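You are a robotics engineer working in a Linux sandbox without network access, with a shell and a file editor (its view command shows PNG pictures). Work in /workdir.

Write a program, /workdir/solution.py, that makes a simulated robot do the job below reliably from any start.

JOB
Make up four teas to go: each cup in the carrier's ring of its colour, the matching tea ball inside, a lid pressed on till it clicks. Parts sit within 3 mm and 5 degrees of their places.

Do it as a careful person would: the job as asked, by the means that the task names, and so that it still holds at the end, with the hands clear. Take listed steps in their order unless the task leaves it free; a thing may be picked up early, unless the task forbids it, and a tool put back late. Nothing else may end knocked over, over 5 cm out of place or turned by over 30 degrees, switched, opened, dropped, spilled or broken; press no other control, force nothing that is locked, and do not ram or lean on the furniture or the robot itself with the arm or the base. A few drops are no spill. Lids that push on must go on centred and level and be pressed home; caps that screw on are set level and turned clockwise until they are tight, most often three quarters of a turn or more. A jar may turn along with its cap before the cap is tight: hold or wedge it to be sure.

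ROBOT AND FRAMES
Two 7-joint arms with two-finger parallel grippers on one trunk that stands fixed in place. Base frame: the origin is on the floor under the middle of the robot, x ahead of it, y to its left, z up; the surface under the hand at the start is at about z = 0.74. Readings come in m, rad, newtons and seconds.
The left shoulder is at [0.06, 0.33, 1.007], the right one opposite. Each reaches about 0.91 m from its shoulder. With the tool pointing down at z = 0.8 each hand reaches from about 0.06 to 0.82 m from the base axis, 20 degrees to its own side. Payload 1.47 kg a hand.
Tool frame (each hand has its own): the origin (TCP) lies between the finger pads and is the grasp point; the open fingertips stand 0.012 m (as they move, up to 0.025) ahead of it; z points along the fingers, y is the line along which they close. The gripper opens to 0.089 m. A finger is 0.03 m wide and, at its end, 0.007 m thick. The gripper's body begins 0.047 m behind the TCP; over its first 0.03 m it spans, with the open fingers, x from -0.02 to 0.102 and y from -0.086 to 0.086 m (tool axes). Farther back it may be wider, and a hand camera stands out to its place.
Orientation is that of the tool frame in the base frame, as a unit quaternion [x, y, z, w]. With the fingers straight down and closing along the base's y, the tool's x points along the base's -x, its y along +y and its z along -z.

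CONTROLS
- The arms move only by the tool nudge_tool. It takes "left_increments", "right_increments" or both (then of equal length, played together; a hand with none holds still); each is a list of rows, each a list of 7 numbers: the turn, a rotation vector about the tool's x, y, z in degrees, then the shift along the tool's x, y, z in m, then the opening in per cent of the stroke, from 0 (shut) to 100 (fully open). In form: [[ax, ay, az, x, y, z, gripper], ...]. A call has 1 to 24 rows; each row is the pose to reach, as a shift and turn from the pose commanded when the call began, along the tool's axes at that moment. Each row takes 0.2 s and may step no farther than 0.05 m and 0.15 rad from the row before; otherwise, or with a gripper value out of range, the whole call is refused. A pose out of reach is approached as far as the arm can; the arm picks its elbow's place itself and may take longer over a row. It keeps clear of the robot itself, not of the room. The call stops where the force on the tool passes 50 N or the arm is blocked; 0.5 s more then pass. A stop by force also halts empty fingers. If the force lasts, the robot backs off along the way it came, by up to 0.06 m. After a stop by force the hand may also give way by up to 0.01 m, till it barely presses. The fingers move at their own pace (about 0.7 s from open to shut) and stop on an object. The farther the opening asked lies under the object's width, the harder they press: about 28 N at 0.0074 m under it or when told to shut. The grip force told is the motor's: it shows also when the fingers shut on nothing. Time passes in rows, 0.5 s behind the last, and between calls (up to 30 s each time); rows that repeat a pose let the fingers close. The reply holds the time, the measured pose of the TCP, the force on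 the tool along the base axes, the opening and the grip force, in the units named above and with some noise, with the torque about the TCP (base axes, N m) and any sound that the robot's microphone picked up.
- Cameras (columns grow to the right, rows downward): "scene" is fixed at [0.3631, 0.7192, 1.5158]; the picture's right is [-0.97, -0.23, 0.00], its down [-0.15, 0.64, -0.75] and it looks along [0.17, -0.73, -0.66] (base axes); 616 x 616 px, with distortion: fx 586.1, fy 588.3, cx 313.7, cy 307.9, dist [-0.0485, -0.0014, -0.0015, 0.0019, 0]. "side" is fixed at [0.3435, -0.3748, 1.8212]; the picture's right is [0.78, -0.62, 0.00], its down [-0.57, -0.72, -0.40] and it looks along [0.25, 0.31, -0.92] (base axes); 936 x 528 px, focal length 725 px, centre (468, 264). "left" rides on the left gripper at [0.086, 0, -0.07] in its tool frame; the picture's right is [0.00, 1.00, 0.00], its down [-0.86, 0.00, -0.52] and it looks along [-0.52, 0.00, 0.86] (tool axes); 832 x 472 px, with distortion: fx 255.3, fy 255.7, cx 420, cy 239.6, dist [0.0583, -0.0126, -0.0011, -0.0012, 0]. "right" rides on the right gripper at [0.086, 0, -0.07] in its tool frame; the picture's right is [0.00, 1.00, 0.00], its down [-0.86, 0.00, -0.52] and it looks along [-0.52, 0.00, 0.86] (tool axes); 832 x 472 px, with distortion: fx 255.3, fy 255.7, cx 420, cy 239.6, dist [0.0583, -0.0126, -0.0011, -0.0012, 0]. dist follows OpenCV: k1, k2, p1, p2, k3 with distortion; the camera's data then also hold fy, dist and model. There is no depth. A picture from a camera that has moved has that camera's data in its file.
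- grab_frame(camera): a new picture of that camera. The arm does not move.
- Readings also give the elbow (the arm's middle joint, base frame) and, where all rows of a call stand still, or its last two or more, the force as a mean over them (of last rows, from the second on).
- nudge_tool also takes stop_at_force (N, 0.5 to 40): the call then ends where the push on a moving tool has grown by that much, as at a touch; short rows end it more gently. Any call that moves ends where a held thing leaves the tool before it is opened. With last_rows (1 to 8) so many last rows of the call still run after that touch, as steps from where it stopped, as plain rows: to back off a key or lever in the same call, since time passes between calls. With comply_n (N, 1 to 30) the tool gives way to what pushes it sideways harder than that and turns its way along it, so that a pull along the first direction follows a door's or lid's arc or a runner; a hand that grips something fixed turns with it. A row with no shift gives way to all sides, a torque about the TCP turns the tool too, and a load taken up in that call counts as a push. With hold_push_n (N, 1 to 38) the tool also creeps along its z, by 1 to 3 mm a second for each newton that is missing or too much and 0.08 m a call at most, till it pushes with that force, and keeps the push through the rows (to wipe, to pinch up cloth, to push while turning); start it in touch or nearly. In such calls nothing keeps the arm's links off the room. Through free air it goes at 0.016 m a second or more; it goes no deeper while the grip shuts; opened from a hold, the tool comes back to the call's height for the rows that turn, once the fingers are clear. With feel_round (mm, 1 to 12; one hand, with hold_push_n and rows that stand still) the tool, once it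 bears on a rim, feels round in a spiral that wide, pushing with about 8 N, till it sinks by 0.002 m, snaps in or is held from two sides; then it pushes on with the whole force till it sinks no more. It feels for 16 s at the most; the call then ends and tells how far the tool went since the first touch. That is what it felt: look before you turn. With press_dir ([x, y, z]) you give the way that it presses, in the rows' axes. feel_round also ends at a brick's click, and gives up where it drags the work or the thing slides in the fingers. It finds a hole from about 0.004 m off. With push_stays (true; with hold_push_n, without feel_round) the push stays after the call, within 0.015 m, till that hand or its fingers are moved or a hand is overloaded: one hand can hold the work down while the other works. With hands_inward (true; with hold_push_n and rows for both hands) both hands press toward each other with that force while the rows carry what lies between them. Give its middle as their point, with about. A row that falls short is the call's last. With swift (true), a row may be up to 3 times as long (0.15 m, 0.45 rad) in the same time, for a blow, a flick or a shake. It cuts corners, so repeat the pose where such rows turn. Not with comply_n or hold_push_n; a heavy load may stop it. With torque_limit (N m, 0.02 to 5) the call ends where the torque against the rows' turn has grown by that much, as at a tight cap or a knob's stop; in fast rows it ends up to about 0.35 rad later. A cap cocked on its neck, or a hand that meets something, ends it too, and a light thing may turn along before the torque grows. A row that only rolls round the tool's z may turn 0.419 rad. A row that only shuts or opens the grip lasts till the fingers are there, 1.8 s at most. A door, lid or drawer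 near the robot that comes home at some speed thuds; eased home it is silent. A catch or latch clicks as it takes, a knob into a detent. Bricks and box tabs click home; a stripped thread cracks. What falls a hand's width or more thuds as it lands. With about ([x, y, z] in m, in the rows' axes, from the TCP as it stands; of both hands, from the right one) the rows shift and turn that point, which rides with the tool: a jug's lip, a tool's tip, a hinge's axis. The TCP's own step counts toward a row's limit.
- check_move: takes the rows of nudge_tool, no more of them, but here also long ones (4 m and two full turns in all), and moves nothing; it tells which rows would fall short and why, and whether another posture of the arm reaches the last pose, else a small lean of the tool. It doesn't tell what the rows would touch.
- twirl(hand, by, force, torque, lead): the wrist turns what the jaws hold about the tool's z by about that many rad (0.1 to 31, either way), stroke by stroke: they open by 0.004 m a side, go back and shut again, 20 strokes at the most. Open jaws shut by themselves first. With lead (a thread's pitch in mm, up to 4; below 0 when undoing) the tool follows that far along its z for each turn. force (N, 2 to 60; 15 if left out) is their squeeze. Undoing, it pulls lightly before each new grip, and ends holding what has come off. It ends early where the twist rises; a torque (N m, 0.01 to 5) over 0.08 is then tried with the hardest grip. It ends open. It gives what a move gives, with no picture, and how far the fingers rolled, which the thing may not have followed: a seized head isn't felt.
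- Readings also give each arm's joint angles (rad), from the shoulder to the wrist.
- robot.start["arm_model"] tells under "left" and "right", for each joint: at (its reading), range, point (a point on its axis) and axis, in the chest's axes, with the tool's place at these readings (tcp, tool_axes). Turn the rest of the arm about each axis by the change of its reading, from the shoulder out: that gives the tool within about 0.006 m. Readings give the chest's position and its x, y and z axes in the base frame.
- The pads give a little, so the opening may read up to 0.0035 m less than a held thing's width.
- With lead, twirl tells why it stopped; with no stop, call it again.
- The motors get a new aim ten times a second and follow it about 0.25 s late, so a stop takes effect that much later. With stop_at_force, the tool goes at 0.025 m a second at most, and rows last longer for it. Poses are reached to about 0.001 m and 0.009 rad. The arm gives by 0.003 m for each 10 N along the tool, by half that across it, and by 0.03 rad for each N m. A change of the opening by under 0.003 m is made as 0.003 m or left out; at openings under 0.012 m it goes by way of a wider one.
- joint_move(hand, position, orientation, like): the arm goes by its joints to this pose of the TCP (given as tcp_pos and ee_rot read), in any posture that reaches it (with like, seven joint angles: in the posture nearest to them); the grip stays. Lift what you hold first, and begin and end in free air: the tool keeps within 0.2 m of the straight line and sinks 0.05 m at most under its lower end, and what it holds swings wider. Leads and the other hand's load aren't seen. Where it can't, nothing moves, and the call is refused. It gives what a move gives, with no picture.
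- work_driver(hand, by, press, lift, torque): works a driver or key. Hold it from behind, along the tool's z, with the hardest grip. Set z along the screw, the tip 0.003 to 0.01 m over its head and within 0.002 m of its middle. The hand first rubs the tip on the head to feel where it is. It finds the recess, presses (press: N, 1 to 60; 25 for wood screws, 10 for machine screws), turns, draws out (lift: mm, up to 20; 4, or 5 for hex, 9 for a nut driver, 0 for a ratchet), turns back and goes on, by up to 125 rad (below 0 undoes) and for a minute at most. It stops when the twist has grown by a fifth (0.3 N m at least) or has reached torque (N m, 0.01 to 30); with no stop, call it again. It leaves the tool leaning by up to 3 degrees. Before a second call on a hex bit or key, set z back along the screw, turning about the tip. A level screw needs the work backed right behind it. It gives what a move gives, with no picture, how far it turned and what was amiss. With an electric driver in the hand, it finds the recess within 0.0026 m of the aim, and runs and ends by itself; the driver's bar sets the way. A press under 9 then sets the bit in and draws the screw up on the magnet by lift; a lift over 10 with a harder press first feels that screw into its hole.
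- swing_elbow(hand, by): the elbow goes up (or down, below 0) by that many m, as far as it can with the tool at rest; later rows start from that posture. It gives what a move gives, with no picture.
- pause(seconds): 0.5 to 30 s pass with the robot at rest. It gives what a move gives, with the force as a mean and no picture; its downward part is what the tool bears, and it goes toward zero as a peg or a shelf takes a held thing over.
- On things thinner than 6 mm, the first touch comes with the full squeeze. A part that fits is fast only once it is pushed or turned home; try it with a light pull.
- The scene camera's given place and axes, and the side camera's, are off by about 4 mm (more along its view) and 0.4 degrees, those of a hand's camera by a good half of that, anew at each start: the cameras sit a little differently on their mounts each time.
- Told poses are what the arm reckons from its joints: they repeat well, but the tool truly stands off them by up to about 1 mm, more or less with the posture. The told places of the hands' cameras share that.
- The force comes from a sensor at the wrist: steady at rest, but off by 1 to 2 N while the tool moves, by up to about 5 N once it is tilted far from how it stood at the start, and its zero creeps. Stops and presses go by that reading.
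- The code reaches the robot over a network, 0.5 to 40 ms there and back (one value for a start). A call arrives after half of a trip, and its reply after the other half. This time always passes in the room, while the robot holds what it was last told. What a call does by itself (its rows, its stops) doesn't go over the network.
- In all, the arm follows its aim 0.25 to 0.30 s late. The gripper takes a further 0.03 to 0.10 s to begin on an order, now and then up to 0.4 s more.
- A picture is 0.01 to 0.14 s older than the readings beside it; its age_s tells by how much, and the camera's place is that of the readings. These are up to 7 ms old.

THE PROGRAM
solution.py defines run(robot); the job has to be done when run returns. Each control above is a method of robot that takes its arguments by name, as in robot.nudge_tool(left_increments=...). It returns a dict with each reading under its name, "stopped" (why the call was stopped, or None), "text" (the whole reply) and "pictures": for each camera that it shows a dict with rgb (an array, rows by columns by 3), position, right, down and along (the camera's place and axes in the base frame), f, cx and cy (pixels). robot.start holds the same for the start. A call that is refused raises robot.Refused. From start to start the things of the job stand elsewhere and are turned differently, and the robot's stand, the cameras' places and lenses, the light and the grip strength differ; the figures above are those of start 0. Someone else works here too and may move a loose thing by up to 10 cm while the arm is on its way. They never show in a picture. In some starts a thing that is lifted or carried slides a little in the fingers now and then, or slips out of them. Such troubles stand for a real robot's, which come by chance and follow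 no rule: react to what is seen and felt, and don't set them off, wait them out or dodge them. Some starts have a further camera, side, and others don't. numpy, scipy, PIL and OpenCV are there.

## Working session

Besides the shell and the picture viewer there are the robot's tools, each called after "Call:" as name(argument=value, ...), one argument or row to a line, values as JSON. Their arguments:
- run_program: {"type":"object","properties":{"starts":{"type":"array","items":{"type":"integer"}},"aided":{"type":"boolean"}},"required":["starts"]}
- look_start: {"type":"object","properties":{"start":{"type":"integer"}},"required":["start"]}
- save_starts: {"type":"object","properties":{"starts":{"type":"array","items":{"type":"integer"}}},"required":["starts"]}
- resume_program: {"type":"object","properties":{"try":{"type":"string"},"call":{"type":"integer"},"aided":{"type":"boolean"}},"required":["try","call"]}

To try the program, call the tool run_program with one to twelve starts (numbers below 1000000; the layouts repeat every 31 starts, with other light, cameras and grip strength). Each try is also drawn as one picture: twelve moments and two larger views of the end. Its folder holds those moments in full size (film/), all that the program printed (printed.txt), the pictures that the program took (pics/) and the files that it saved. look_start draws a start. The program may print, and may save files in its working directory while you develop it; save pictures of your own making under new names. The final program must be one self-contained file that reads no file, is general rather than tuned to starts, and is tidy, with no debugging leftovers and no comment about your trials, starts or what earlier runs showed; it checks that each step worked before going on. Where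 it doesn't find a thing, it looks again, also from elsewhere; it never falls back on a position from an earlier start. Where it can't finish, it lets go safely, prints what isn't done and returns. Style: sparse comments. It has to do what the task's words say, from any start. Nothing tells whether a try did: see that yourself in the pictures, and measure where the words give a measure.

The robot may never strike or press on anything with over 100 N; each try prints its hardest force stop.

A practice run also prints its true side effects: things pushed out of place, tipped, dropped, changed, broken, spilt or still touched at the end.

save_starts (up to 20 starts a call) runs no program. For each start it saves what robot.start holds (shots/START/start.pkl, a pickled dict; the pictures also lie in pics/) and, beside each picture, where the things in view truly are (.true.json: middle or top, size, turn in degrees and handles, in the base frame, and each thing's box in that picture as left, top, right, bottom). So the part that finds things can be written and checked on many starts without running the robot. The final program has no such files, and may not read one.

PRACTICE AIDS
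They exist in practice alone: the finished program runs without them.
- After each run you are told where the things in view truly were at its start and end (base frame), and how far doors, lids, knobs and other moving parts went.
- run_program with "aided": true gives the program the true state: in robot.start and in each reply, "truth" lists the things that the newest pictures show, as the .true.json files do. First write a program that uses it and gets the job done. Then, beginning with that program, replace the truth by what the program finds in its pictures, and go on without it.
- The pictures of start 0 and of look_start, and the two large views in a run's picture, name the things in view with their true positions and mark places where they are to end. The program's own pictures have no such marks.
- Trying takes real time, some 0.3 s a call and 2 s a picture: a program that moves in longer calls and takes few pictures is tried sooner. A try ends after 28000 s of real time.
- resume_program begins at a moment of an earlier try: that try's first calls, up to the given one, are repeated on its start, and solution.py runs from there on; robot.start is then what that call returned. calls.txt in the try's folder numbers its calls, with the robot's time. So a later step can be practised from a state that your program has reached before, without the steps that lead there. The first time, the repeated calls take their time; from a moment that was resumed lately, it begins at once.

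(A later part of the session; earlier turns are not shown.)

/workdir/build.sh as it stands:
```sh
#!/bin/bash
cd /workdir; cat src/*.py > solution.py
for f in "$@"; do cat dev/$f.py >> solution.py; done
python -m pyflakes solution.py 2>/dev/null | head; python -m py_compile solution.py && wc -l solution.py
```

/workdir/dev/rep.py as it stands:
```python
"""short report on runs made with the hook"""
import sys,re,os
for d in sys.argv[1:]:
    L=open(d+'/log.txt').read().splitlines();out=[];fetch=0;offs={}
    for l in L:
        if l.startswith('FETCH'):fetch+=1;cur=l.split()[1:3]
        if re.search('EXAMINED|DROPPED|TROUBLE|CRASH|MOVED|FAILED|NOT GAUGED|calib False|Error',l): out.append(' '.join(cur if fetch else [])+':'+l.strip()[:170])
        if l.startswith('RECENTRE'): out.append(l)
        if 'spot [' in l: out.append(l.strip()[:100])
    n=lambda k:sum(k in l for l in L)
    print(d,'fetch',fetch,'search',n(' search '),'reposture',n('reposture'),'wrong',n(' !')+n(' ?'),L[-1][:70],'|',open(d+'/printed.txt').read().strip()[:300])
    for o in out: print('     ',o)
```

```bash
cd /workdir && ls runs/035_start263 && for s in 263 266; do echo == $s; grep -n -A8 "FETCH ball green" runs/035_start$s/log.txt; grep -n -A8 "FETCH lid green" runs/035_start$s/log.txt; done; python dev/rep.py runs/035_* | grep -v "RECENTRE lid" | cut -c1-200; cat dev/show.py
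```

```text
calls.txt
film
film.png
log.txt
pics
printed.txt
rec.pkl
solution.py
== 263
56:FETCH ball green call 137 t=203
57-  plan green ball [0.471 0.24 ] left knob tilt 0>0 cost 0.23 spot None
58-    #140 approach l n=444
59-    #142 approach l n=444
60-    #146 bring_over l n=444 car held foot[-0.0 0.3 48.5] lev[0. 0.] ball off[-0.1 -0.7] cup off[0.4 -0.4]
61-    #155 inspect l n=444 car cup off[1.2 -0.1] ball off[2.3 -0.0]
62-FETCH ball blue call 155 t=230
63-  plan blue ball [ 0.422 -0.454] right knob tilt 0>0 cost 0.25 spot None
64-    #158 approach r n=444
84:FETCH lid green call 218 t=316
85-  plan lid [0.686 0.253] left boss tilt 0>0 cost 0.34 spot None
86-    #221 approach l n=444
87-    #223 approach l n=444
88-    #227 bring_over l n=444 car held foot[0.5 -0.0 33.9] lev[ 0.1 -0.2]
89-    #230 set_down l n=444 car held foot[0.7 0.3 33.9] lev[ 0.2 -0.1]
90-    pressed True ['snap'] [ 0.5 -0.3  4.6] 1.1 0.3 0.3
91-    #240 inspect l n=444 car lid off[1.6 -0.2]
92-RECENTRE lid green call 240
== 266
51:FETCH ball green call 134 t=207
52-  plan green ball [0.554 0.188] left knob tilt 0>0 cost 0.37 spot None
53-    #138 approach l n=444 car
54-    #141 approach l n=444 car
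55-    #145 bring_over l n=444 car held foot[-0.1 -0.7 49.2] lev[0. 0.]
56-    #154 inspect l n=444 car ball off[0.8 -0.1] cup off[0.7 1.1]
57-FETCH ball blue call 154 t=236
58-  plan blue ball [ 0.442 -0.064] right knob tilt 0>0 cost 0.23 spot None
59-    #157 approach r n=444
79:FETCH lid green call 220 t=326
80-  plan lid [0.555 0.389] left boss tilt 0>0 cost 0.29 spot None
81-    #223 approach l n=444
82-    #225 approach l n=444
83-    #229 bring_over l n=444 car held foot[-0.1 -0.6 34.6] lev[-0.2 -0.8]
84-    #232 set_down l n=444 car held foot[0.0 -0.6 34.4] lev[-0.4 -0.8]
85-    pressed True ['snap'] [ 0.2 -0.8  3.3] 0.9 0.3 0.3
86-    #243 inspect l n=444 car lid off[1.3 0.6]
87-FETCH lid blue call 243 t=356
runs/035_start257 fetch 13 search 5 reposture 1 wrong 0 END calls 313 robot s 464 real s 922 cpu 27 | yellow lid: the lid slipped out
      lid yellow:TROUBLE the lid slipped out call 213
      lid yellow:EXAMINED #225 True lid mid [ 0.698 -0.244  0.751] lean 0 az 0 seat None true None
runs/035_start258 fetch 13 search 4 reposture 1 wrong 0 END calls 293 robot s 440 real s 824 cpu 24 | 
      plan blue ball [ 0.841 -0.302] right body tilt 25>25 cost 2.01 spot [ 0.74 -0.29  0.74]
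runs/035_start260 fetch 12 search 0 reposture 1 wrong 0 END calls 288 robot s 419 real s 789 cpu 16 | 
runs/035_start261 fetch 12 search 0 reposture 0 wrong 0 END calls 269 robot s 387 real s 782 cpu 18 | 
runs/035_start262 fetch 12 search 0 reposture 1 wrong 0 END calls 282 robot s 390 real s 760 cpu 17 | 
runs/035_start263 fetch 13 search 0 reposture 1 wrong 0 END calls 284 robot s 401 real s 825 cpu 18 | 
      cup red:MOVED/UNSEEN
runs/035_start264 fetch 14 search 3 reposture 1 wrong 0 END calls 296 robot s 442 real s 840 cpu 22 | 
      plan yellow cup [0.935 0.263] left rim tilt 58>58 cost 4.37 spot [0.74 0.31 0.74]
      lid red:MOVED/UNSEEN
runs/035_start265 fetch 12 search 0 reposture 1 wrong 0 END calls 297 robot s 431 real s 808 cpu 22 | 
      RECENTRE cup green call 79
runs/035_start266 fetch 12 search 0 reposture 1 wrong 0 END calls 276 robot s 401 real s 804 cpu 19 | 
runs/035_start267 fetch 13 search 0 reposture 2 wrong 0 END calls 291 robot s 440 real s 813 cpu 21 | yellow cup: the yellow cup slipped out
      cup yellow:TROUBLE the yellow cup slipped out call 50
      cup yellow:EXAMINED #62 True yellow cup mid [0.727 0.227 0.776] lean 0 az 0 seat None true None
runs/035_start279 fetch 13 search 16 reposture 2 wrong 0 END calls 328 robot s 478 real s 911 cpu 33 | blue lid: the lid slipped out
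      lid blue:TROUBLE the lid slipped out call 284
      lid blue:EXAMINED #296 True lid mid [ 0.662 -0.39   0.751] lean 0 az 0 seat None true None
runs/035_start280 fetch 14 search 0 reposture 1 wrong 0 END calls 304 robot s 448 real s 849 cpu 26 | 
      cup red:MOVED/UNSEEN
      RECENTRE cup blue call 101
      plan green ball [0.802 0.044] left body tilt 25>25 cost 3.71 spot [0.65 0.16 0.74]
"""python dev/show.py run out call[:x0,y0,x1,y1,scale] ...  : views with the world model drawn right after observe"""
import sys;sys.path.insert(0,'/workdir/dev')
from replay import *
import cv2
run,out=sys.argv[1:3];want={int(a.split(':')[0]):[float(x) for x in a.split(':')[1].split(',')] if ':' in a else [0,0,832,472,1] for a in sys.argv[3:]}
g={'__name__':'x'};load(g);ims=[]
orig=g['World'].observe
def obs(w,v):
    orig(w,v)
    if v.n in want:
        x0,y0,x1,y1,k=want[v.n];im=cv2.resize(v.image.astype(np.uint8),None,fx=k,fy=k,interpolation=cv2.INTER_CUBIC)
        if not os.environ.get('RAW'):
          for o in w.obstacles()+[None]:
            for u in (v.outlines(o.bodies()) if o else v.robot):
                cv2.polylines(im,[(((u.corners+.5)*k-.5)*16).astype(np.int32)],True,(0,255,255) if o in v.found else (255,0,255) if o else (120,120,255),1,cv2.LINE_AA,4)
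        im=np.ascontiguousarray(im[int(y0*k):int(y1*k),int(x0*k):int(x1*k)]);cv2.putText(im,str(v.n),(4,16),0,.5,(255,255,0));ims.append(im)
g['World'].observe=obs
replay(run,max(want),g=g)
cols=int(os.environ.get('COLS',2));H=max(i.shape[0] for i in ims);W=max(i.shape[1] for i in ims)
S=np.zeros((H*((len(ims)+cols-1)//cols),W*min(cols,len(ims)),3),np.uint8)
for k,i in enumerate(ims):S[k//cols*H:k//cols*H+i.shape[0],k%cols*W:k%cols*W+i.shape[1]]=i
Image.fromarray(S).save(out)
```

```bash
cd /workdir && RAW=1 python dev/show.py runs/035_start263 tmp/a.png 155 227 >/dev/null 2>&1; RAW=1 python dev/show.py runs/035_start266 tmp/b.png 154 229 >/dev/null 2>&1; python -c "
from PIL import Image
a,b=Image.open('tmp/a.png'),Image.open('tmp/b.png')
s=Image.new('RGB',(a.width,a.height+b.height));s.paste(a,(0,0));s.paste(b,(0,a.height));s.save('tmp/c.png');print(s.size)"
```

```text
(1664, 944)
```

View /workdir/tmp/c.png

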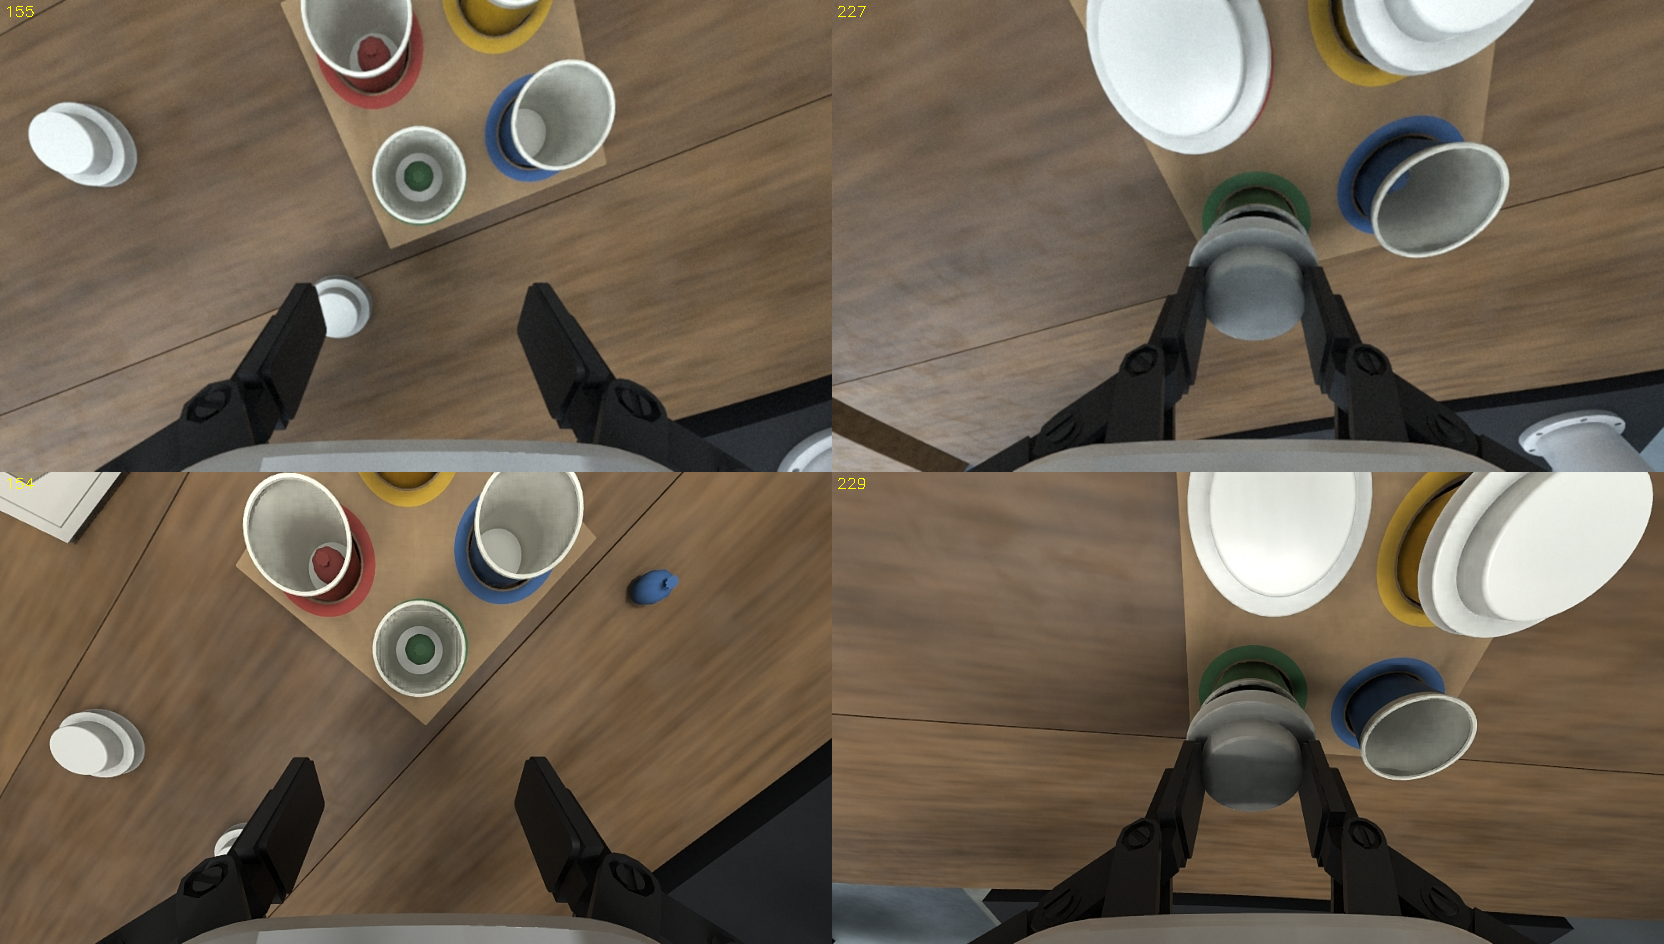

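```bash
cd /workdir && ./build.sh && grep -n "open(\|pickle\|import \|truth\|hook" solution.py; grep -n "#" solution.py; md5sum solution.py
```

```text
1770 solution.py
2:import itertools
3:from collections import Counter, namedtuple
4:from contextlib import contextmanager, suppress
5:from functools import lru_cache
7:import cv2
8:import numpy as np
9:from scipy.spatial.transform import Rotation
19:# Each part is a stack of convex bodies of revolution: (white?, [(radius, height), ...]).
299:        # The yaw is counted through as the wrist has wound it, not modulo a full turn.
422:# A held thing in the tool's frame; `lean` is the tilt and roll at which the tool sets it down.
998:            # A tapered cup may ride up between the fingers.
1017:# A grasp puts the point at `height` on the part's axis at `point` of the tool frame; `tilt` is the tool's at set-down.
1149:            # A ball need not hover straight above the cup's wide mouth.
1279:                # The fingers have to stay near the middle of the cup.
1372:            # A wrist that has wound itself up stops short of the place; in free air it can be unwound from there.
1605:                # If it shows from above and has not moved, something screens it from the hand's camera.
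1732:                # What stands open in a carrier that has moved is checked anew.
1746:        # Each finished tea is checked once more, now that its neighbours have been handled.
f5b5129e75b8636a0ccaf51cd2c999db  solution.py
```

Call:
run_program(
  starts=[20,21,22,23,24,25,26,27,28,29,30],
)

```text
start 20: the program ran to its end; ended at 437 s after 302 calls; force stops 0; side effects: none; picture: runs/036_start20/film.png
truly, at the start (base frame, m): red cup middle [0.451, -0.15, 0.776], turned 25.0 degrees; red tea ball middle [0.642, 0.273, 0.754], turned 26.0 degrees; yellow cup middle [0.456, -0.004, 0.776], turned -143.0 degrees; yellow tea ball middle [0.762, -0.1, 0.754], turned -80.0 degrees; green cup middle [0.604, -0.389, 0.776], turned 171.0 degrees; green tea ball middle [0.618, 0.516, 0.754], turned -46.0 degrees; blue cup middle [0.405, 0.308, 0.776], turned -158.0 degrees; blue tea ball middle [0.773, -0.162, 0.754], turned 174.0 degrees; cup lid middle [0.459, 0.104, 0.751], turned 3.0 degrees; cup lid middle [0.508, -0.276, 0.751], turned -65.0 degrees; cup lid middle [0.738, 0.356, 0.751], turned -41.0 degrees; cup lid middle [0.761, -0.248, 0.751], turned 40.0 degrees; cup carrier middle [0.655, 0.05, 0.758], turned -90.0 degrees
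truly, at the end (base frame, m): red cup middle [0.705, 0.099, 0.78], turned 26.0 degrees; red tea ball middle [0.705, 0.099, 0.763], turned 26.0 degrees; yellow cup middle [0.704, 0.002, 0.78], turned -141.0 degrees; yellow tea ball middle [0.705, 0.003, 0.763], turned -71.0 degrees; green cup middle [0.607, 0.099, 0.78], turned -174.0 degrees; green tea ball middle [0.607, 0.098, 0.763], turned -57.0 degrees; blue cup middle [0.609, 0.003, 0.78], turned -154.0 degrees; blue tea ball middle [0.608, 0.003, 0.763], turned 177.0 degrees; cup lid middle [0.705, 0.099, 0.821], turned 13.0 degrees; cup lid middle [0.609, 0.003, 0.821], turned -56.0 degrees; cup lid middle [0.607, 0.099, 0.821], turned -51.0 degrees; cup lid middle [0.704, 0.002, 0.821], turned 45.0 degrees

start 21: the program ran to its end; ended at 411 s after 291 calls; force stops 0; side effects: none; picture: runs/036_start21/film.png
truly, at the start (base frame, m): red cup middle [0.399, -0.501, 0.776], turned 12.0 degrees; red tea ball middle [0.519, 0.264, 0.754], turned 140.0 degrees; yellow cup middle [0.464, 0.344, 0.776], turned -85.0 degrees; yellow tea ball middle [0.462, -0.208, 0.754], turned 12.0 degrees; green cup middle [0.574, -0.289, 0.776], turned 159.0 degrees; green tea ball middle [0.567, 0.15, 0.754], turned -136.0 degrees; blue cup middle [0.417, 0.108, 0.776], turned -107.0 degrees; blue tea ball middle [0.793, -0.19, 0.754], turned -159.0 degrees; cup lid middle [0.602, 0.343, 0.751], turned 157.0 degrees; cup lid middle [0.456, -0.291, 0.751], turned 140.0 degrees; cup lid middle [0.717, 0.098, 0.751], turned 175.0 degrees; cup lid middle [0.76, -0.301, 0.751], turned 9.0 degrees; cup carrier middle [0.605, -0.05, 0.758], turned -90.0 degrees; leaflet middle [0.942, 0.011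, 0.873], turned -92.0 degrees
truly, at the end (base frame, m): red cup middle [0.653, -0.002, 0.78], turned 38.0 degrees; red tea ball middle [0.654, -0.001, 0.763], turned 135.0 degrees; yellow cup middle [0.652, -0.097, 0.78], turned -124.0 degrees; yellow tea ball middle [0.652, -0.096, 0.763], turned 16.0 degrees; green cup middle [0.556, -0.003, 0.78], turned 173.0 degrees; blue cup middle [0.557, -0.099, 0.78], turned -118.0 degrees; blue tea ball middle [0.558, -0.098, 0.763], turned -163.0 degrees; cup lid middle [0.557, -0.099, 0.821], turned 145.0 degrees; cup lid middle [0.556, -0.003, 0.821], turned 150.0 degrees; cup lid middle [0.653, -0.002, 0.821], turned -179.0 degrees; cup lid middle [0.652, -0.097, 0.821], turned 15.0 degrees

start 22: the program ran to its end; ended at 422 s after 286 calls; force stops 0; side effects: none; picture: runs/036_start22/film.png
truly, at the start (base frame, m): red cup middle [0.495, -0.453, 0.776], turned 138.0 degrees; red tea ball middle [0.604, 0.275, 0.754], turned 35.0 degrees; yellow cup middle [0.688, 0.203, 0.776], turned -141.0 degrees; yellow tea ball middle [0.5, -0.114, 0.754], turned -175.0 degrees; green cup middle [0.4, -0.246, 0.776], turned 111.0 degrees; green tea ball middle [0.53, 0.257, 0.754], turned -63.0 degrees; blue cup middle [0.478, -0.03, 0.776], turned 3.0 degrees; blue tea ball middle [0.501, -0.251, 0.754], turned -141.0 degrees; cup lid middle [0.468, 0.104, 0.751], turned 61.0 degrees; cup lid middle [0.645, -0.404, 0.751], turned 37.0 degrees; cup lid middle [0.618, 0.375, 0.751], turned 85.0 degrees; cup lid middle [0.628, -0.213, 0.751], turned -122.0 degrees; cup carrier middle [0.655, 0.0, 0.758], turned -90.0 degrees
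truly, at the end (base frame, m): red cup middle [0.703, 0.047, 0.78], turned 166.0 degrees; red tea ball middle [0.702, 0.046, 0.763], turned 32.0 degrees; yellow cup middle [0.703, -0.046, 0.78], turned -166.0 degrees; yellow tea ball middle [0.703, -0.047, 0.763], turned -179.0 degrees; green cup middle [0.607, 0.048, 0.78], turned 117.0 degrees; green tea ball middle [0.608, 0.048, 0.763], turned -84.0 degrees; blue cup middle [0.606, -0.049, 0.78], turned 9.0 degrees; blue tea ball middle [0.607, -0.049, 0.763], turned -147.0 degrees; cup lid middle [0.703, 0.047, 0.821], turned 66.0 degrees; cup lid middle [0.606, -0.049, 0.821], turned 42.0 degrees; cup lid middle [0.607, 0.048, 0.821], turned 83.0 degrees; cup lid middle [0.703, -0.046, 0.821], turned -125.0 degrees

start 23: the program ran to its end; ended at 447 s after 315 calls; force stops 0; side effects: none; picture: runs/036_start23/film.png
truly, at the start (base frame, m): red cup middle [0.712, -0.159, 0.776], turned -66.0 degrees; red tea ball middle [0.546, 0.209, 0.754], turned 6.0 degrees; yellow cup middle [0.637, 0.232, 0.776], turned -171.0 degrees; yellow tea ball middle [0.608, -0.132, 0.754], turned -49.0 degrees; green cup middle [0.856, -0.104, 0.776], turned 129.0 degrees; green tea ball middle [0.73, 0.282, 0.754], turned -56.0 degrees; blue cup middle [0.5, 0.071, 0.776], turned -163.0 degrees; blue tea ball middle [0.687, -0.255, 0.754], turned 101.0 degrees; cup lid middle [0.592, 0.457, 0.751], turned -73.0 degrees; cup lid middle [0.502, -0.129, 0.751], turned 150.0 degrees; cup lid middle [0.82, 0.209, 0.751], turned 179.0 degrees; cup lid middle [0.895, -0.297, 0.751], turned 27.0 degrees; cup carrier middle [0.705, 0.05, 0.758], turned -90.0 degrees
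truly, at the end (base frame, m): red cup middle [0.753, 0.097, 0.78], turned -50.0 degrees; red tea ball middle [0.752, 0.096, 0.763], turned 1.0 degrees; yellow cup middle [0.753, 0.001, 0.78], turned 160.0 degrees; yellow tea ball middle [0.753, 0.001, 0.763], turned -49.0 degrees; green cup middle [0.657, 0.097, 0.78], turned 131.0 degrees; green tea ball middle [0.658, 0.097, 0.763], turned -58.0 degrees; blue cup middle [0.657, 0.002, 0.78], turned -176.0 degrees; blue tea ball middle [0.657, 0.002, 0.763], turned 108.0 degrees; cup lid middle [0.657, 0.097, 0.821], turned -77.0 degrees; cup lid middle [0.753, 0.001, 0.821], turned 151.0 degrees; cup lid middle [0.753, 0.097, 0.821], turned 175.0 degrees; cup lid middle [0.657, 0.002, 0.821], turned 39.0 degrees

start 24: the program ran to its end; ended at 442 s after 308 calls; force stops 0; side effects: none; picture: runs/036_start24/film.png
truly, at the start (base frame, m): red cup middle [0.477, -0.174, 0.776], turned 86.0 degrees; red tea ball middle [0.454, 0.397, 0.754], turned -157.0 degrees; yellow cup middle [0.477, -0.015, 0.776], turned 146.0 degrees; yellow tea ball middle [0.677, -0.275, 0.754], turned -45.0 degrees; green cup middle [0.649, -0.113, 0.776], turned -130.0 degrees; green tea ball middle [0.675, 0.344, 0.754], turned -83.0 degrees; blue cup middle [0.622, 0.225, 0.776], turned 117.0 degrees; blue tea ball middle [0.585, -0.19, 0.754], turned -152.0 degrees; cup lid middle [0.416, 0.178, 0.751], turned 24.0 degrees; cup lid middle [0.59, -0.271, 0.751], turned -33.0 degrees; cup lid middle [0.767, 0.234, 0.751], turned -78.0 degrees; cup lid middle [0.793, -0.259, 0.751], turned -11.0 degrees; cup carrier middle [0.655, 0.05, 0.758], turned -90.0 degrees
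truly, at the end (base frame, m): red cup middle [0.703, 0.098, 0.78], turned 91.0 degrees; red tea ball middle [0.703, 0.097, 0.763], turned -155.0 degrees; yellow cup middle [0.702, 0.003, 0.78], turned 148.0 degrees; yellow tea ball middle [0.702, 0.003, 0.763], turned -33.0 degrees; green cup middle [0.606, 0.098, 0.78], turned -128.0 degrees; green tea ball middle [0.608, 0.098, 0.763], turned -92.0 degrees; blue cup middle [0.608, 0.002, 0.78], turned 96.0 degrees; blue tea ball middle [0.608, 0.002, 0.763], turned -148.0 degrees; cup lid middle [0.606, 0.098, 0.821], turned 22.0 degrees; cup lid middle [0.608, 0.002, 0.821], turned -24.0 degrees; cup lid middle [0.703, 0.098, 0.821], turned -75.0 degrees; cup lid middle [0.702, 0.003, 0.821], turned 0.0 degrees

start 25: the program ran to its end; ended at 409 s after 276 calls; force stops 0; side effects: none; picture: runs/036_start25/film.png
truly, at the start (base frame, m): red cup middle [0.428, -0.077, 0.776], turned 12.0 degrees; red tea ball middle [0.681, 0.296, 0.754], turned 178.0 degrees; yellow cup middle [0.695, 0.207, 0.776], turned -101.0 degrees; yellow tea ball middle [0.758, -0.074, 0.754], turned 81.0 degrees; green cup middle [0.522, -0.405, 0.776], turned 149.0 degrees; green tea ball middle [0.753, 0.33, 0.754], turned -137.0 degrees; blue cup middle [0.597, 0.183, 0.776], turned -107.0 degrees; blue tea ball middle [0.522, -0.227, 0.754], turned -76.0 degrees; cup lid middle [0.451, 0.176, 0.751], turned 146.0 degrees; cup lid middle [0.765, -0.307, 0.751], turned 164.0 degrees; cup lid middle [0.413, 0.043, 0.751], turned -94.0 degrees; cup lid middle [0.659, -0.247, 0.751], turned -2.0 degrees; cup carrier middle [0.605, 0.0, 0.758], turned -90.0 degrees
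truly, at the end (base frame, m): red cup middle [0.654, 0.048, 0.78], turned 20.0 degrees; red tea ball middle [0.655, 0.047, 0.763], turned 171.0 degrees; yellow cup middle [0.653, -0.047, 0.78], turned -122.0 degrees; yellow tea ball middle [0.652, -0.047, 0.763], turned 87.0 degrees; green cup middle [0.558, 0.047, 0.78], turned 166.0 degrees; green tea ball middle [0.558, 0.049, 0.763], turned -152.0 degrees; blue cup middle [0.557, -0.046, 0.78], turned -129.0 degrees; blue tea ball middle [0.557, -0.046, 0.763], turned -75.0 degrees; cup lid middle [0.654, 0.048, 0.821], turned 143.0 degrees; cup lid middle [0.557, -0.046, 0.821], turned 177.0 degrees; cup lid middle [0.558, 0.047, 0.821], turned -85.0 degrees; cup lid middle [0.653, -0.047, 0.821], turned 1.0 degrees

start 26: the program ran to its end; ended at 425 s after 295 calls; force stops 0; side effects: none; picture: runs/036_start26/film.png
truly, at the start (base frame, m): red cup middle [0.583, -0.082, 0.776], turned -172.0 degrees; red tea ball middle [0.529, 0.4, 0.754], turned -161.0 degrees; yellow cup middle [0.713, 0.389, 0.776], turned 28.0 degrees; yellow tea ball middle [0.66, -0.182, 0.754], turned 139.0 degrees; green cup middle [0.504, 0.332, 0.776], turned 84.0 degrees; green tea ball middle [0.439, 0.395, 0.754], turned 3.0 degrees; blue cup middle [0.492, 0.191, 0.776], turned 36.0 degrees; blue tea ball middle [0.66, -0.295, 0.754], turned -162.0 degrees; cup lid middle [0.754, 0.55, 0.751], turned -70.0 degrees; cup lid middle [0.423, 0.012, 0.751], turned -151.0 degrees; cup lid middle [0.888, 0.447, 0.751], turned 13.0 degrees; cup lid middle [0.733, -0.212, 0.751], turned 5.0 degrees; cup carrier middle [0.655, 0.15, 0.758], turned -90.0 degrees
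truly, at the end (base frame, m): red cup middle [0.705, 0.197, 0.78], turned -160.0 degrees; yellow cup middle [0.703, 0.102, 0.78], turned -12.0 degrees; yellow tea ball middle [0.704, 0.103, 0.763], turned 151.0 degrees; green cup middle [0.608, 0.198, 0.78], turned 84.0 degrees; green tea ball middle [0.608, 0.199, 0.763], turned -6.0 degrees; blue cup middle [0.607, 0.103, 0.78], turned 16.0 degrees; blue tea ball middle [0.607, 0.103, 0.763], turned -155.0 degrees; cup lid middle [0.608, 0.198, 0.821], turned -71.0 degrees; cup lid middle [0.703, 0.102, 0.821], turned -144.0 degrees; cup lid middle [0.705, 0.197, 0.821], turned 3.0 degrees; cup lid middle [0.607, 0.103, 0.821], turned 17.0 degrees; cup carrier middle [0.655, 0.15, 0.758], turned -90.0 degrees

start 27: the program ran to its end; ended at 388 s after 280 calls; force stops 0; side effects: none; picture: runs/036_start27/film.png
truly, at the start (base frame, m): red cup middle [0.631, -0.264, 0.776], turned -36.0 degrees; red tea ball middle [0.586, 0.268, 0.754], turned 98.0 degrees; yellow cup middle [0.881, 0.284, 0.776], turned -25.0 degrees; yellow tea ball middle [0.714, -0.26, 0.754], turned 131.0 degrees; green cup middle [0.514, 0.083, 0.776], turned -169.0 degrees; green tea ball middle [0.637, 0.255, 0.754], turned -52.0 degrees; blue cup middle [0.748, 0.232, 0.776], turned 154.0 degrees; blue tea ball middle [0.516, -0.273, 0.754], turned 102.0 degrees; cup lid middle [0.724, 0.373, 0.751], turned 93.0 degrees; cup lid middle [0.651, -0.138, 0.751], turned -121.0 degrees; cup lid middle [0.9, 0.416, 0.751], turned 171.0 degrees; cup lid middle [0.765, -0.152, 0.751], turned -89.0 degrees
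truly, at the end (base frame, m): red cup middle [0.753, 0.097, 0.78], turned -9.0 degrees; red tea ball middle [0.753, 0.097, 0.763], turned 89.0 degrees; yellow cup middle [0.752, 0.002, 0.78], turned -65.0 degrees; yellow tea ball middle [0.752, 0.001, 0.763], turned 140.0 degrees; green cup middle [0.658, 0.098, 0.78], turned -165.0 degrees; green tea ball middle [0.658, 0.098, 0.763], turned -53.0 degrees; blue cup middle [0.657, 0.001, 0.78], turned 163.0 degrees; blue tea ball middle [0.657, 0.002, 0.763], turned 129.0 degrees; cup lid middle [0.658, 0.098, 0.821], turned 83.0 degrees; cup lid middle [0.752, 0.002, 0.821], turned -118.0 degrees; cup lid middle [0.657, 0.001, 0.821], turned 158.0 degrees; cup lid middle [0.753, 0.097, 0.821], turned -76.0 degrees

start 28: the program ran to its end; ended at 432 s after 300 calls; force stops 0; side effects: none; picture: runs/036_start28/film.png
truly, at the start (base frame, m): red cup middle [0.595, 0.274, 0.776], turned -158.0 degrees; red tea ball middle [0.708, 0.369, 0.754], turned -67.0 degrees; yellow cup middle [0.353, 0.306, 0.776], turned 158.0 degrees; yellow tea ball middle [0.621, -0.142, 0.754], turned -144.0 degrees; green cup middle [0.545, -0.098, 0.776], turned -97.0 degrees; green tea ball middle [0.765, 0.247, 0.754], turned 34.0 degrees; blue cup middle [0.703, 0.481, 0.776], turned -14.0 degrees; blue tea ball middle [0.492, -0.188, 0.754], turned -163.0 degrees; cup lid middle [0.391, 0.405, 0.751], turned 8.0 degrees; cup lid middle [0.424, 0.024, 0.751], turned -174.0 degrees; cup lid middle [0.692, 0.274, 0.751], turned 95.0 degrees; cup lid middle [0.837, -0.193, 0.751], turned 47.0 degrees; cup carrier middle [0.605, 0.1, 0.758], turned -90.0 degrees
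truly, at the end (base frame, m): red cup middle [0.654, 0.149, 0.78], turned -155.0 degrees; red tea ball middle [0.655, 0.149, 0.763], turned -72.0 degrees; yellow cup middle [0.653, 0.052, 0.78], turned 122.0 degrees; yellow tea ball middle [0.654, 0.052, 0.763], turned -145.0 degrees; green cup middle [0.558, 0.149, 0.78], turned -94.0 degrees; green tea ball middle [0.558, 0.149, 0.763], turned 36.0 degrees; blue cup middle [0.557, 0.052, 0.78], turned -28.0 degrees; cup lid middle [0.558, 0.149, 0.821], turned 5.0 degrees; cup lid middle [0.653, 0.052, 0.821], turned -174.0 degrees; cup lid middle [0.654, 0.149, 0.821], turned 97.0 degrees; cup lid middle [0.557, 0.052, 0.821], turned 50.0 degrees

start 29: the program ran to its end; ended at 469 s after 314 calls; force stops 0; side effects: none; picture: runs/036_start29/film.png
truly, at the start (base frame, m): red cup middle [0.376, -0.087, 0.776], turned -129.0 degrees; red tea ball middle [0.567, 0.175, 0.754], turned 59.0 degrees; yellow cup middle [0.425, 0.21, 0.776], turned -171.0 degrees; yellow tea ball middle [0.55, -0.298, 0.754], turned 86.0 degrees; green cup middle [0.588, -0.226, 0.776], turned 13.0 degrees; green tea ball middle [0.388, 0.093, 0.754], turned -44.0 degrees; blue cup middle [0.578, 0.439, 0.776], turned -29.0 degrees; blue tea ball middle [0.493, -0.134, 0.754], turned 168.0 degrees; cup lid middle [0.756, 0.361, 0.751], turned 104.0 degrees; cup lid middle [0.703, -0.385, 0.751], turned 54.0 degrees; cup lid middle [0.715, 0.198, 0.751], turned 19.0 degrees; cup lid middle [0.57, -0.417, 0.751], turned 95.0 degrees; cup carrier middle [0.605, 0.0, 0.758], turned -90.0 degrees
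truly, at the end (base frame, m): red cup middle [0.653, 0.048, 0.78], turned -117.0 degrees; red tea ball middle [0.654, 0.047, 0.763], turned 49.0 degrees; yellow cup middle [0.655, -0.047, 0.78], turned -172.0 degrees; yellow tea ball middle [0.653, -0.047, 0.763], turned 91.0 degrees; green cup middle [0.558, 0.048, 0.78], turned 24.0 degrees; green tea ball middle [0.558, 0.048, 0.763], turned -38.0 degrees; blue cup middle [0.557, -0.048, 0.78], turned -49.0 degrees; blue tea ball middle [0.557, -0.049, 0.763], turned 173.0 degrees; cup lid middle [0.558, 0.048, 0.821], turned 102.0 degrees; cup lid middle [0.655, -0.047, 0.821], turned 55.0 degrees; cup lid middle [0.653, 0.048, 0.821], turned 20.0 degrees; cup lid middle [0.557, -0.048, 0.821], turned 104.0 degrees

start 30: the program ran to its end; ended at 430 s after 289 calls; force stops 0; side effects: none; picture: runs/036_start30/film.png
truly, at the start (base frame, m): red cup middle [0.325, -0.285, 0.776], turned 133.0 degrees; red tea ball middle [0.482, 0.442, 0.754], turned -86.0 degrees; yellow cup middle [0.377, 0.045, 0.776], turned 177.0 degrees; yellow tea ball middle [0.556, -0.35, 0.754], turned -168.0 degrees; green cup middle [0.677, -0.218, 0.776], turned 33.0 degrees; green tea ball middle [0.695, 0.204, 0.754], turned -150.0 degrees; blue cup middle [0.448, 0.167, 0.776], turned 75.0 degrees; blue tea ball middle [0.559, -0.235, 0.754], turned 70.0 degrees; cup lid middle [0.544, 0.363, 0.751], turned -80.0 degrees; cup lid middle [0.456, -0.18, 0.751], turned -64.0 degrees; cup lid middle [0.674, 0.391, 0.751], turned -83.0 degrees; cup lid middle [0.822, -0.287, 0.751], turned 52.0 degrees; cup carrier middle [0.605, 0.0, 0.758], turned -90.0 degrees
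truly, at the end (base frame, m): red cup middle [0.652, 0.048, 0.78], turned 141.0 degrees; red tea ball middle [0.654, 0.047, 0.763], turned -98.0 degrees; yellow cup middle [0.653, -0.047, 0.78], turned 168.0 degrees; yellow tea ball middle [0.654, -0.047, 0.763], turned -155.0 degrees; green cup middle [0.558, 0.047, 0.78], turned 45.0 degrees; green tea ball middle [0.559, 0.046, 0.763], turned -154.0 degrees; blue cup middle [0.557, -0.048, 0.78], turned 61.0 degrees; blue tea ball middle [0.558, -0.047, 0.763], turned 76.0 degrees; cup lid middle [0.558, 0.047, 0.821], turned -83.0 degrees; cup lid middle [0.652, 0.048, 0.821], turned -51.0 degrees; cup lid middle [0.557, -0.048, 0.821], turned -91.0 degrees; cup lid middle [0.653, -0.047, 0.821], turned 54.0 degrees
```

View /workdir/runs/036_start26/film.png

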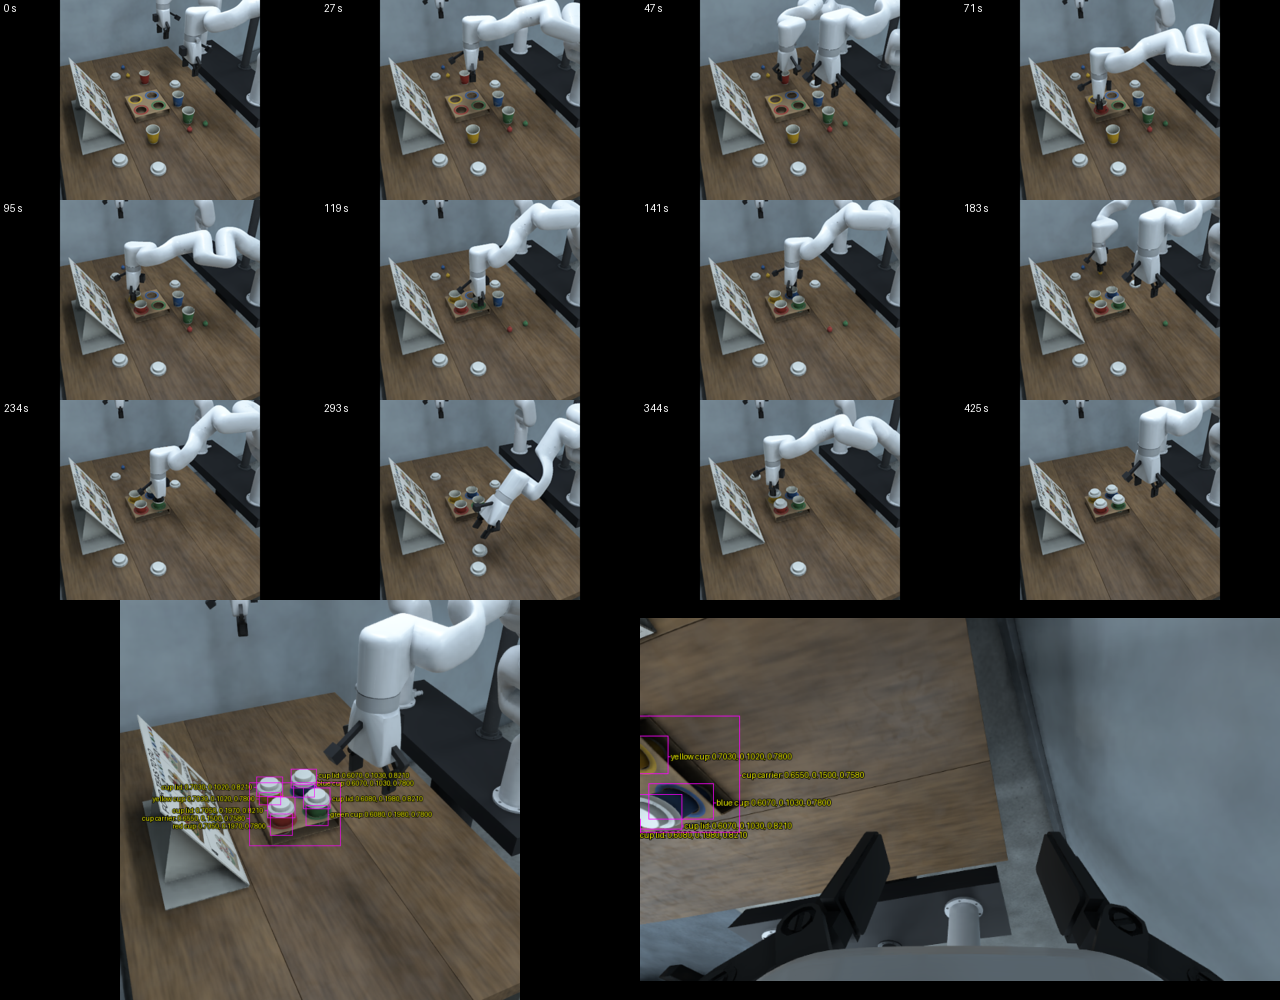

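```bash
cd /workdir && cp solution.py tmp/solution_036.py; ls runs/036_start26/pics | head -5; ls runs/036_start26/pics | wc -l; cat runs/036_start2*/printed.txt runs/036_start30/printed.txt; ls shots | head -3; ls shots/$(ls shots | head -1)/pics; head -c 900 shots/$(ls shots | head -1)/pics/*scene*.true.json; cat dev/stats.py; cat dev/replay.py
```

```text
000_left.json
000_left.png
000_right.json
000_right.png
000_scene.json
152
0
1
10
000_left.json
000_left.png
000_left.true.json
000_right.json
000_right.png
000_right.true.json
000_scene.json
000_scene.png
000_scene.true.json
000_side.json
000_side.png
000_side.true.json
{"time_s": 0.0, "things": [{"name": "red cup", "centre": [0.669, -0.268, 0.776], "size": [0.062, 0.062, 0.072], "yaw": -21.0, "tilt": 0, "foot_top_z": [0.74, 0.812], "box": [269, 232, 298, 274]}, {"name": "red tea ball", "centre": [0.44, 0.236, 0.754], "size": [0.026, 0.026, 0.029], "yaw": -98.0, "tilt": 0, "foot_top_z": [0.74, 0.769], "box": [333, 473, 350, 492]}, {"name": "yellow cup", "centre": [0.478, -0.023, 0.776], "size": [0.062, 0.062, 0.072], "yaw": -119.0, "tilt": 0, "foot_top_z": [0.74, 0.812], "box": [333, 320, 369, 369]}, {"name": "yellow tea ball", "centre": [0.81, -0.438, 0.754], "size": [0.026, 0.026, 0.029], "yaw": 157.0, "tilt": 0, "foot_top_z": [0.74, 0.769], "box": [243, 207, 253, 220]}, {"name": "green cup", "centre": [0.833, -0.098, 0.776], "size": [0.062, 0.062, 0.072], "yaw": -167.0, "tilt": 0, "foot_top_z": [0.74, 0.812], "box": [164, 269, 196, 313]}, {"name": "gimport sys,re,numpy as np
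S={};E={};R=[]
for d in sys.argv[1:]:
    kind=None
    for l in open(d+'/log.txt'):
        if l.startswith('FETCH'): kind,col=l.split()[1:3];first=True;mode='f';before=None
        if l.startswith('RECENTRE'): kind,col=l.split()[1:3];mode='r';seq=[];R.append((d[-7:],kind,col,seq))
        m=re.search(r'plan .* (left|right) (\w+) tilt (\d+)',l)
        if m: side,tilt=m[1],int(m[3])
        if ' inspect ' in l:
            o={k:np.array([float(a),float(b)]) for k,a,b in re.findall(r'(\w+) off\[(\S+) (\S+?)\]',l)}
            for k,a,b in re.findall(r'(\w+) off\[[^\]]*\] err\[(\S+) (\S+?)\]',l):E.setdefault(k,[]).append((float(a),float(b)))
            if mode=='f' and first and kind in o:
                first=False;v=o[kind]-(o['cup'] if kind=='ball' and 'cup' in o else 0);S.setdefault(kind,[]).append((v[0],v[1]*(1 if side=='left' else -1),tilt))
            if mode=='r':seq.append({k:v.tolist() for k,v in o.items()})
for k,x in S.items():
    x=np.array(x);r=np.hypot(x[:,0],x[:,1]);print(k,len(x),'mean',x[:,:2].mean(0).round(2),'sd',x[:,:2].std(0).round(2),'>1.7:',(r>1.7).sum(),'max',r.max().round(1))
for k,x in E.items(): x=np.array(x);print('measure err',k,x.mean(0).round(2),x.std(0).round(2),np.hypot(*x.T).max().round(1))
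if len(R)<25:
    for r in R:print(*r)
"""replay a recorded run with the present sources: python dev/replay.py run [upto]"""
import sys,os,glob,pickle,numpy as np
from PIL import Image
class Diverged(BaseException): pass
class Replay:
    class Refused(Exception): pass
    def __init__(s,run,upto=10**9):
        f=open(run+'/rec.pkl','rb');s.calls=[];s.upto=upto
        while True:
            try: s.calls.append(pickle.load(f))
            except EOFError: break
        s.start=s.calls[0][2];s.n=0;s.truth=None;s.time=0
        for k,p in s.start['pictures'].items():
            if os.path.exists(f'{run}/pics/000_{k}.png'): p['rgb']=np.array(Image.open(f'{run}/pics/000_{k}.png').convert('RGB'))
        files=[f for f in sorted(glob.glob(run+'/pics/*.png'),key=lambda f:int(os.path.basename(f).split('_')[0])) if '/000_' not in f]
        for n,k,r in s.calls:
            if n=='grab_frame' and files: r['file']=files.pop(0)
    def __getattr__(s,name):
        def call(**kw):
            s.n+=1
            if s.n>=len(s.calls) or s.n>s.upto or s.calls[s.n][0]!=name: raise Diverged(f'call {s.n}: {name}')
            r=s.calls[s.n][2]
            if isinstance(r,str): raise s.Refused(r)
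            s.truth=r.get('truth');s.time=r.get('time',s.time)
            if name=='grab_frame':
                r=dict(r);r['pictures']={k:dict(p,rgb=np.array(Image.open(r['file']).convert('RGB'))) for k,p in r['pictures'].items()}
            return r
        return call
def load(g):
    exec(compile(''.join(open(f).read() for f in sorted(glob.glob('/workdir/src/*.py'))+['/workdir/dev/hook.py']),'all','exec'),g)
def replay(run,upto=10**9,log=None,g=None):
    if g is None: g={'__name__':'x'};load(g)
    g['LOG']=log or open(os.devnull,'w');R=Replay(run,upto);g['instrument'](R);job=g['Job'](R);job.views=[]
    f=g['World'].observe;f=getattr(f,'orig',f)
    def obs(w,v): job.views.append(v);v.n=R.n;v.truth=R.truth;return f(w,v)
    obs.orig=f;g['World'].observe=obs
    try: job.run()
    except (Diverged,g["Trouble"]) as e: print('stopped at',e,file=g['LOG'])
    return job,g
if __name__=='__main__': replay(sys.argv[1],int(sys.argv[2]) if len(sys.argv)>2 else 10**9,sys.stdout)
```

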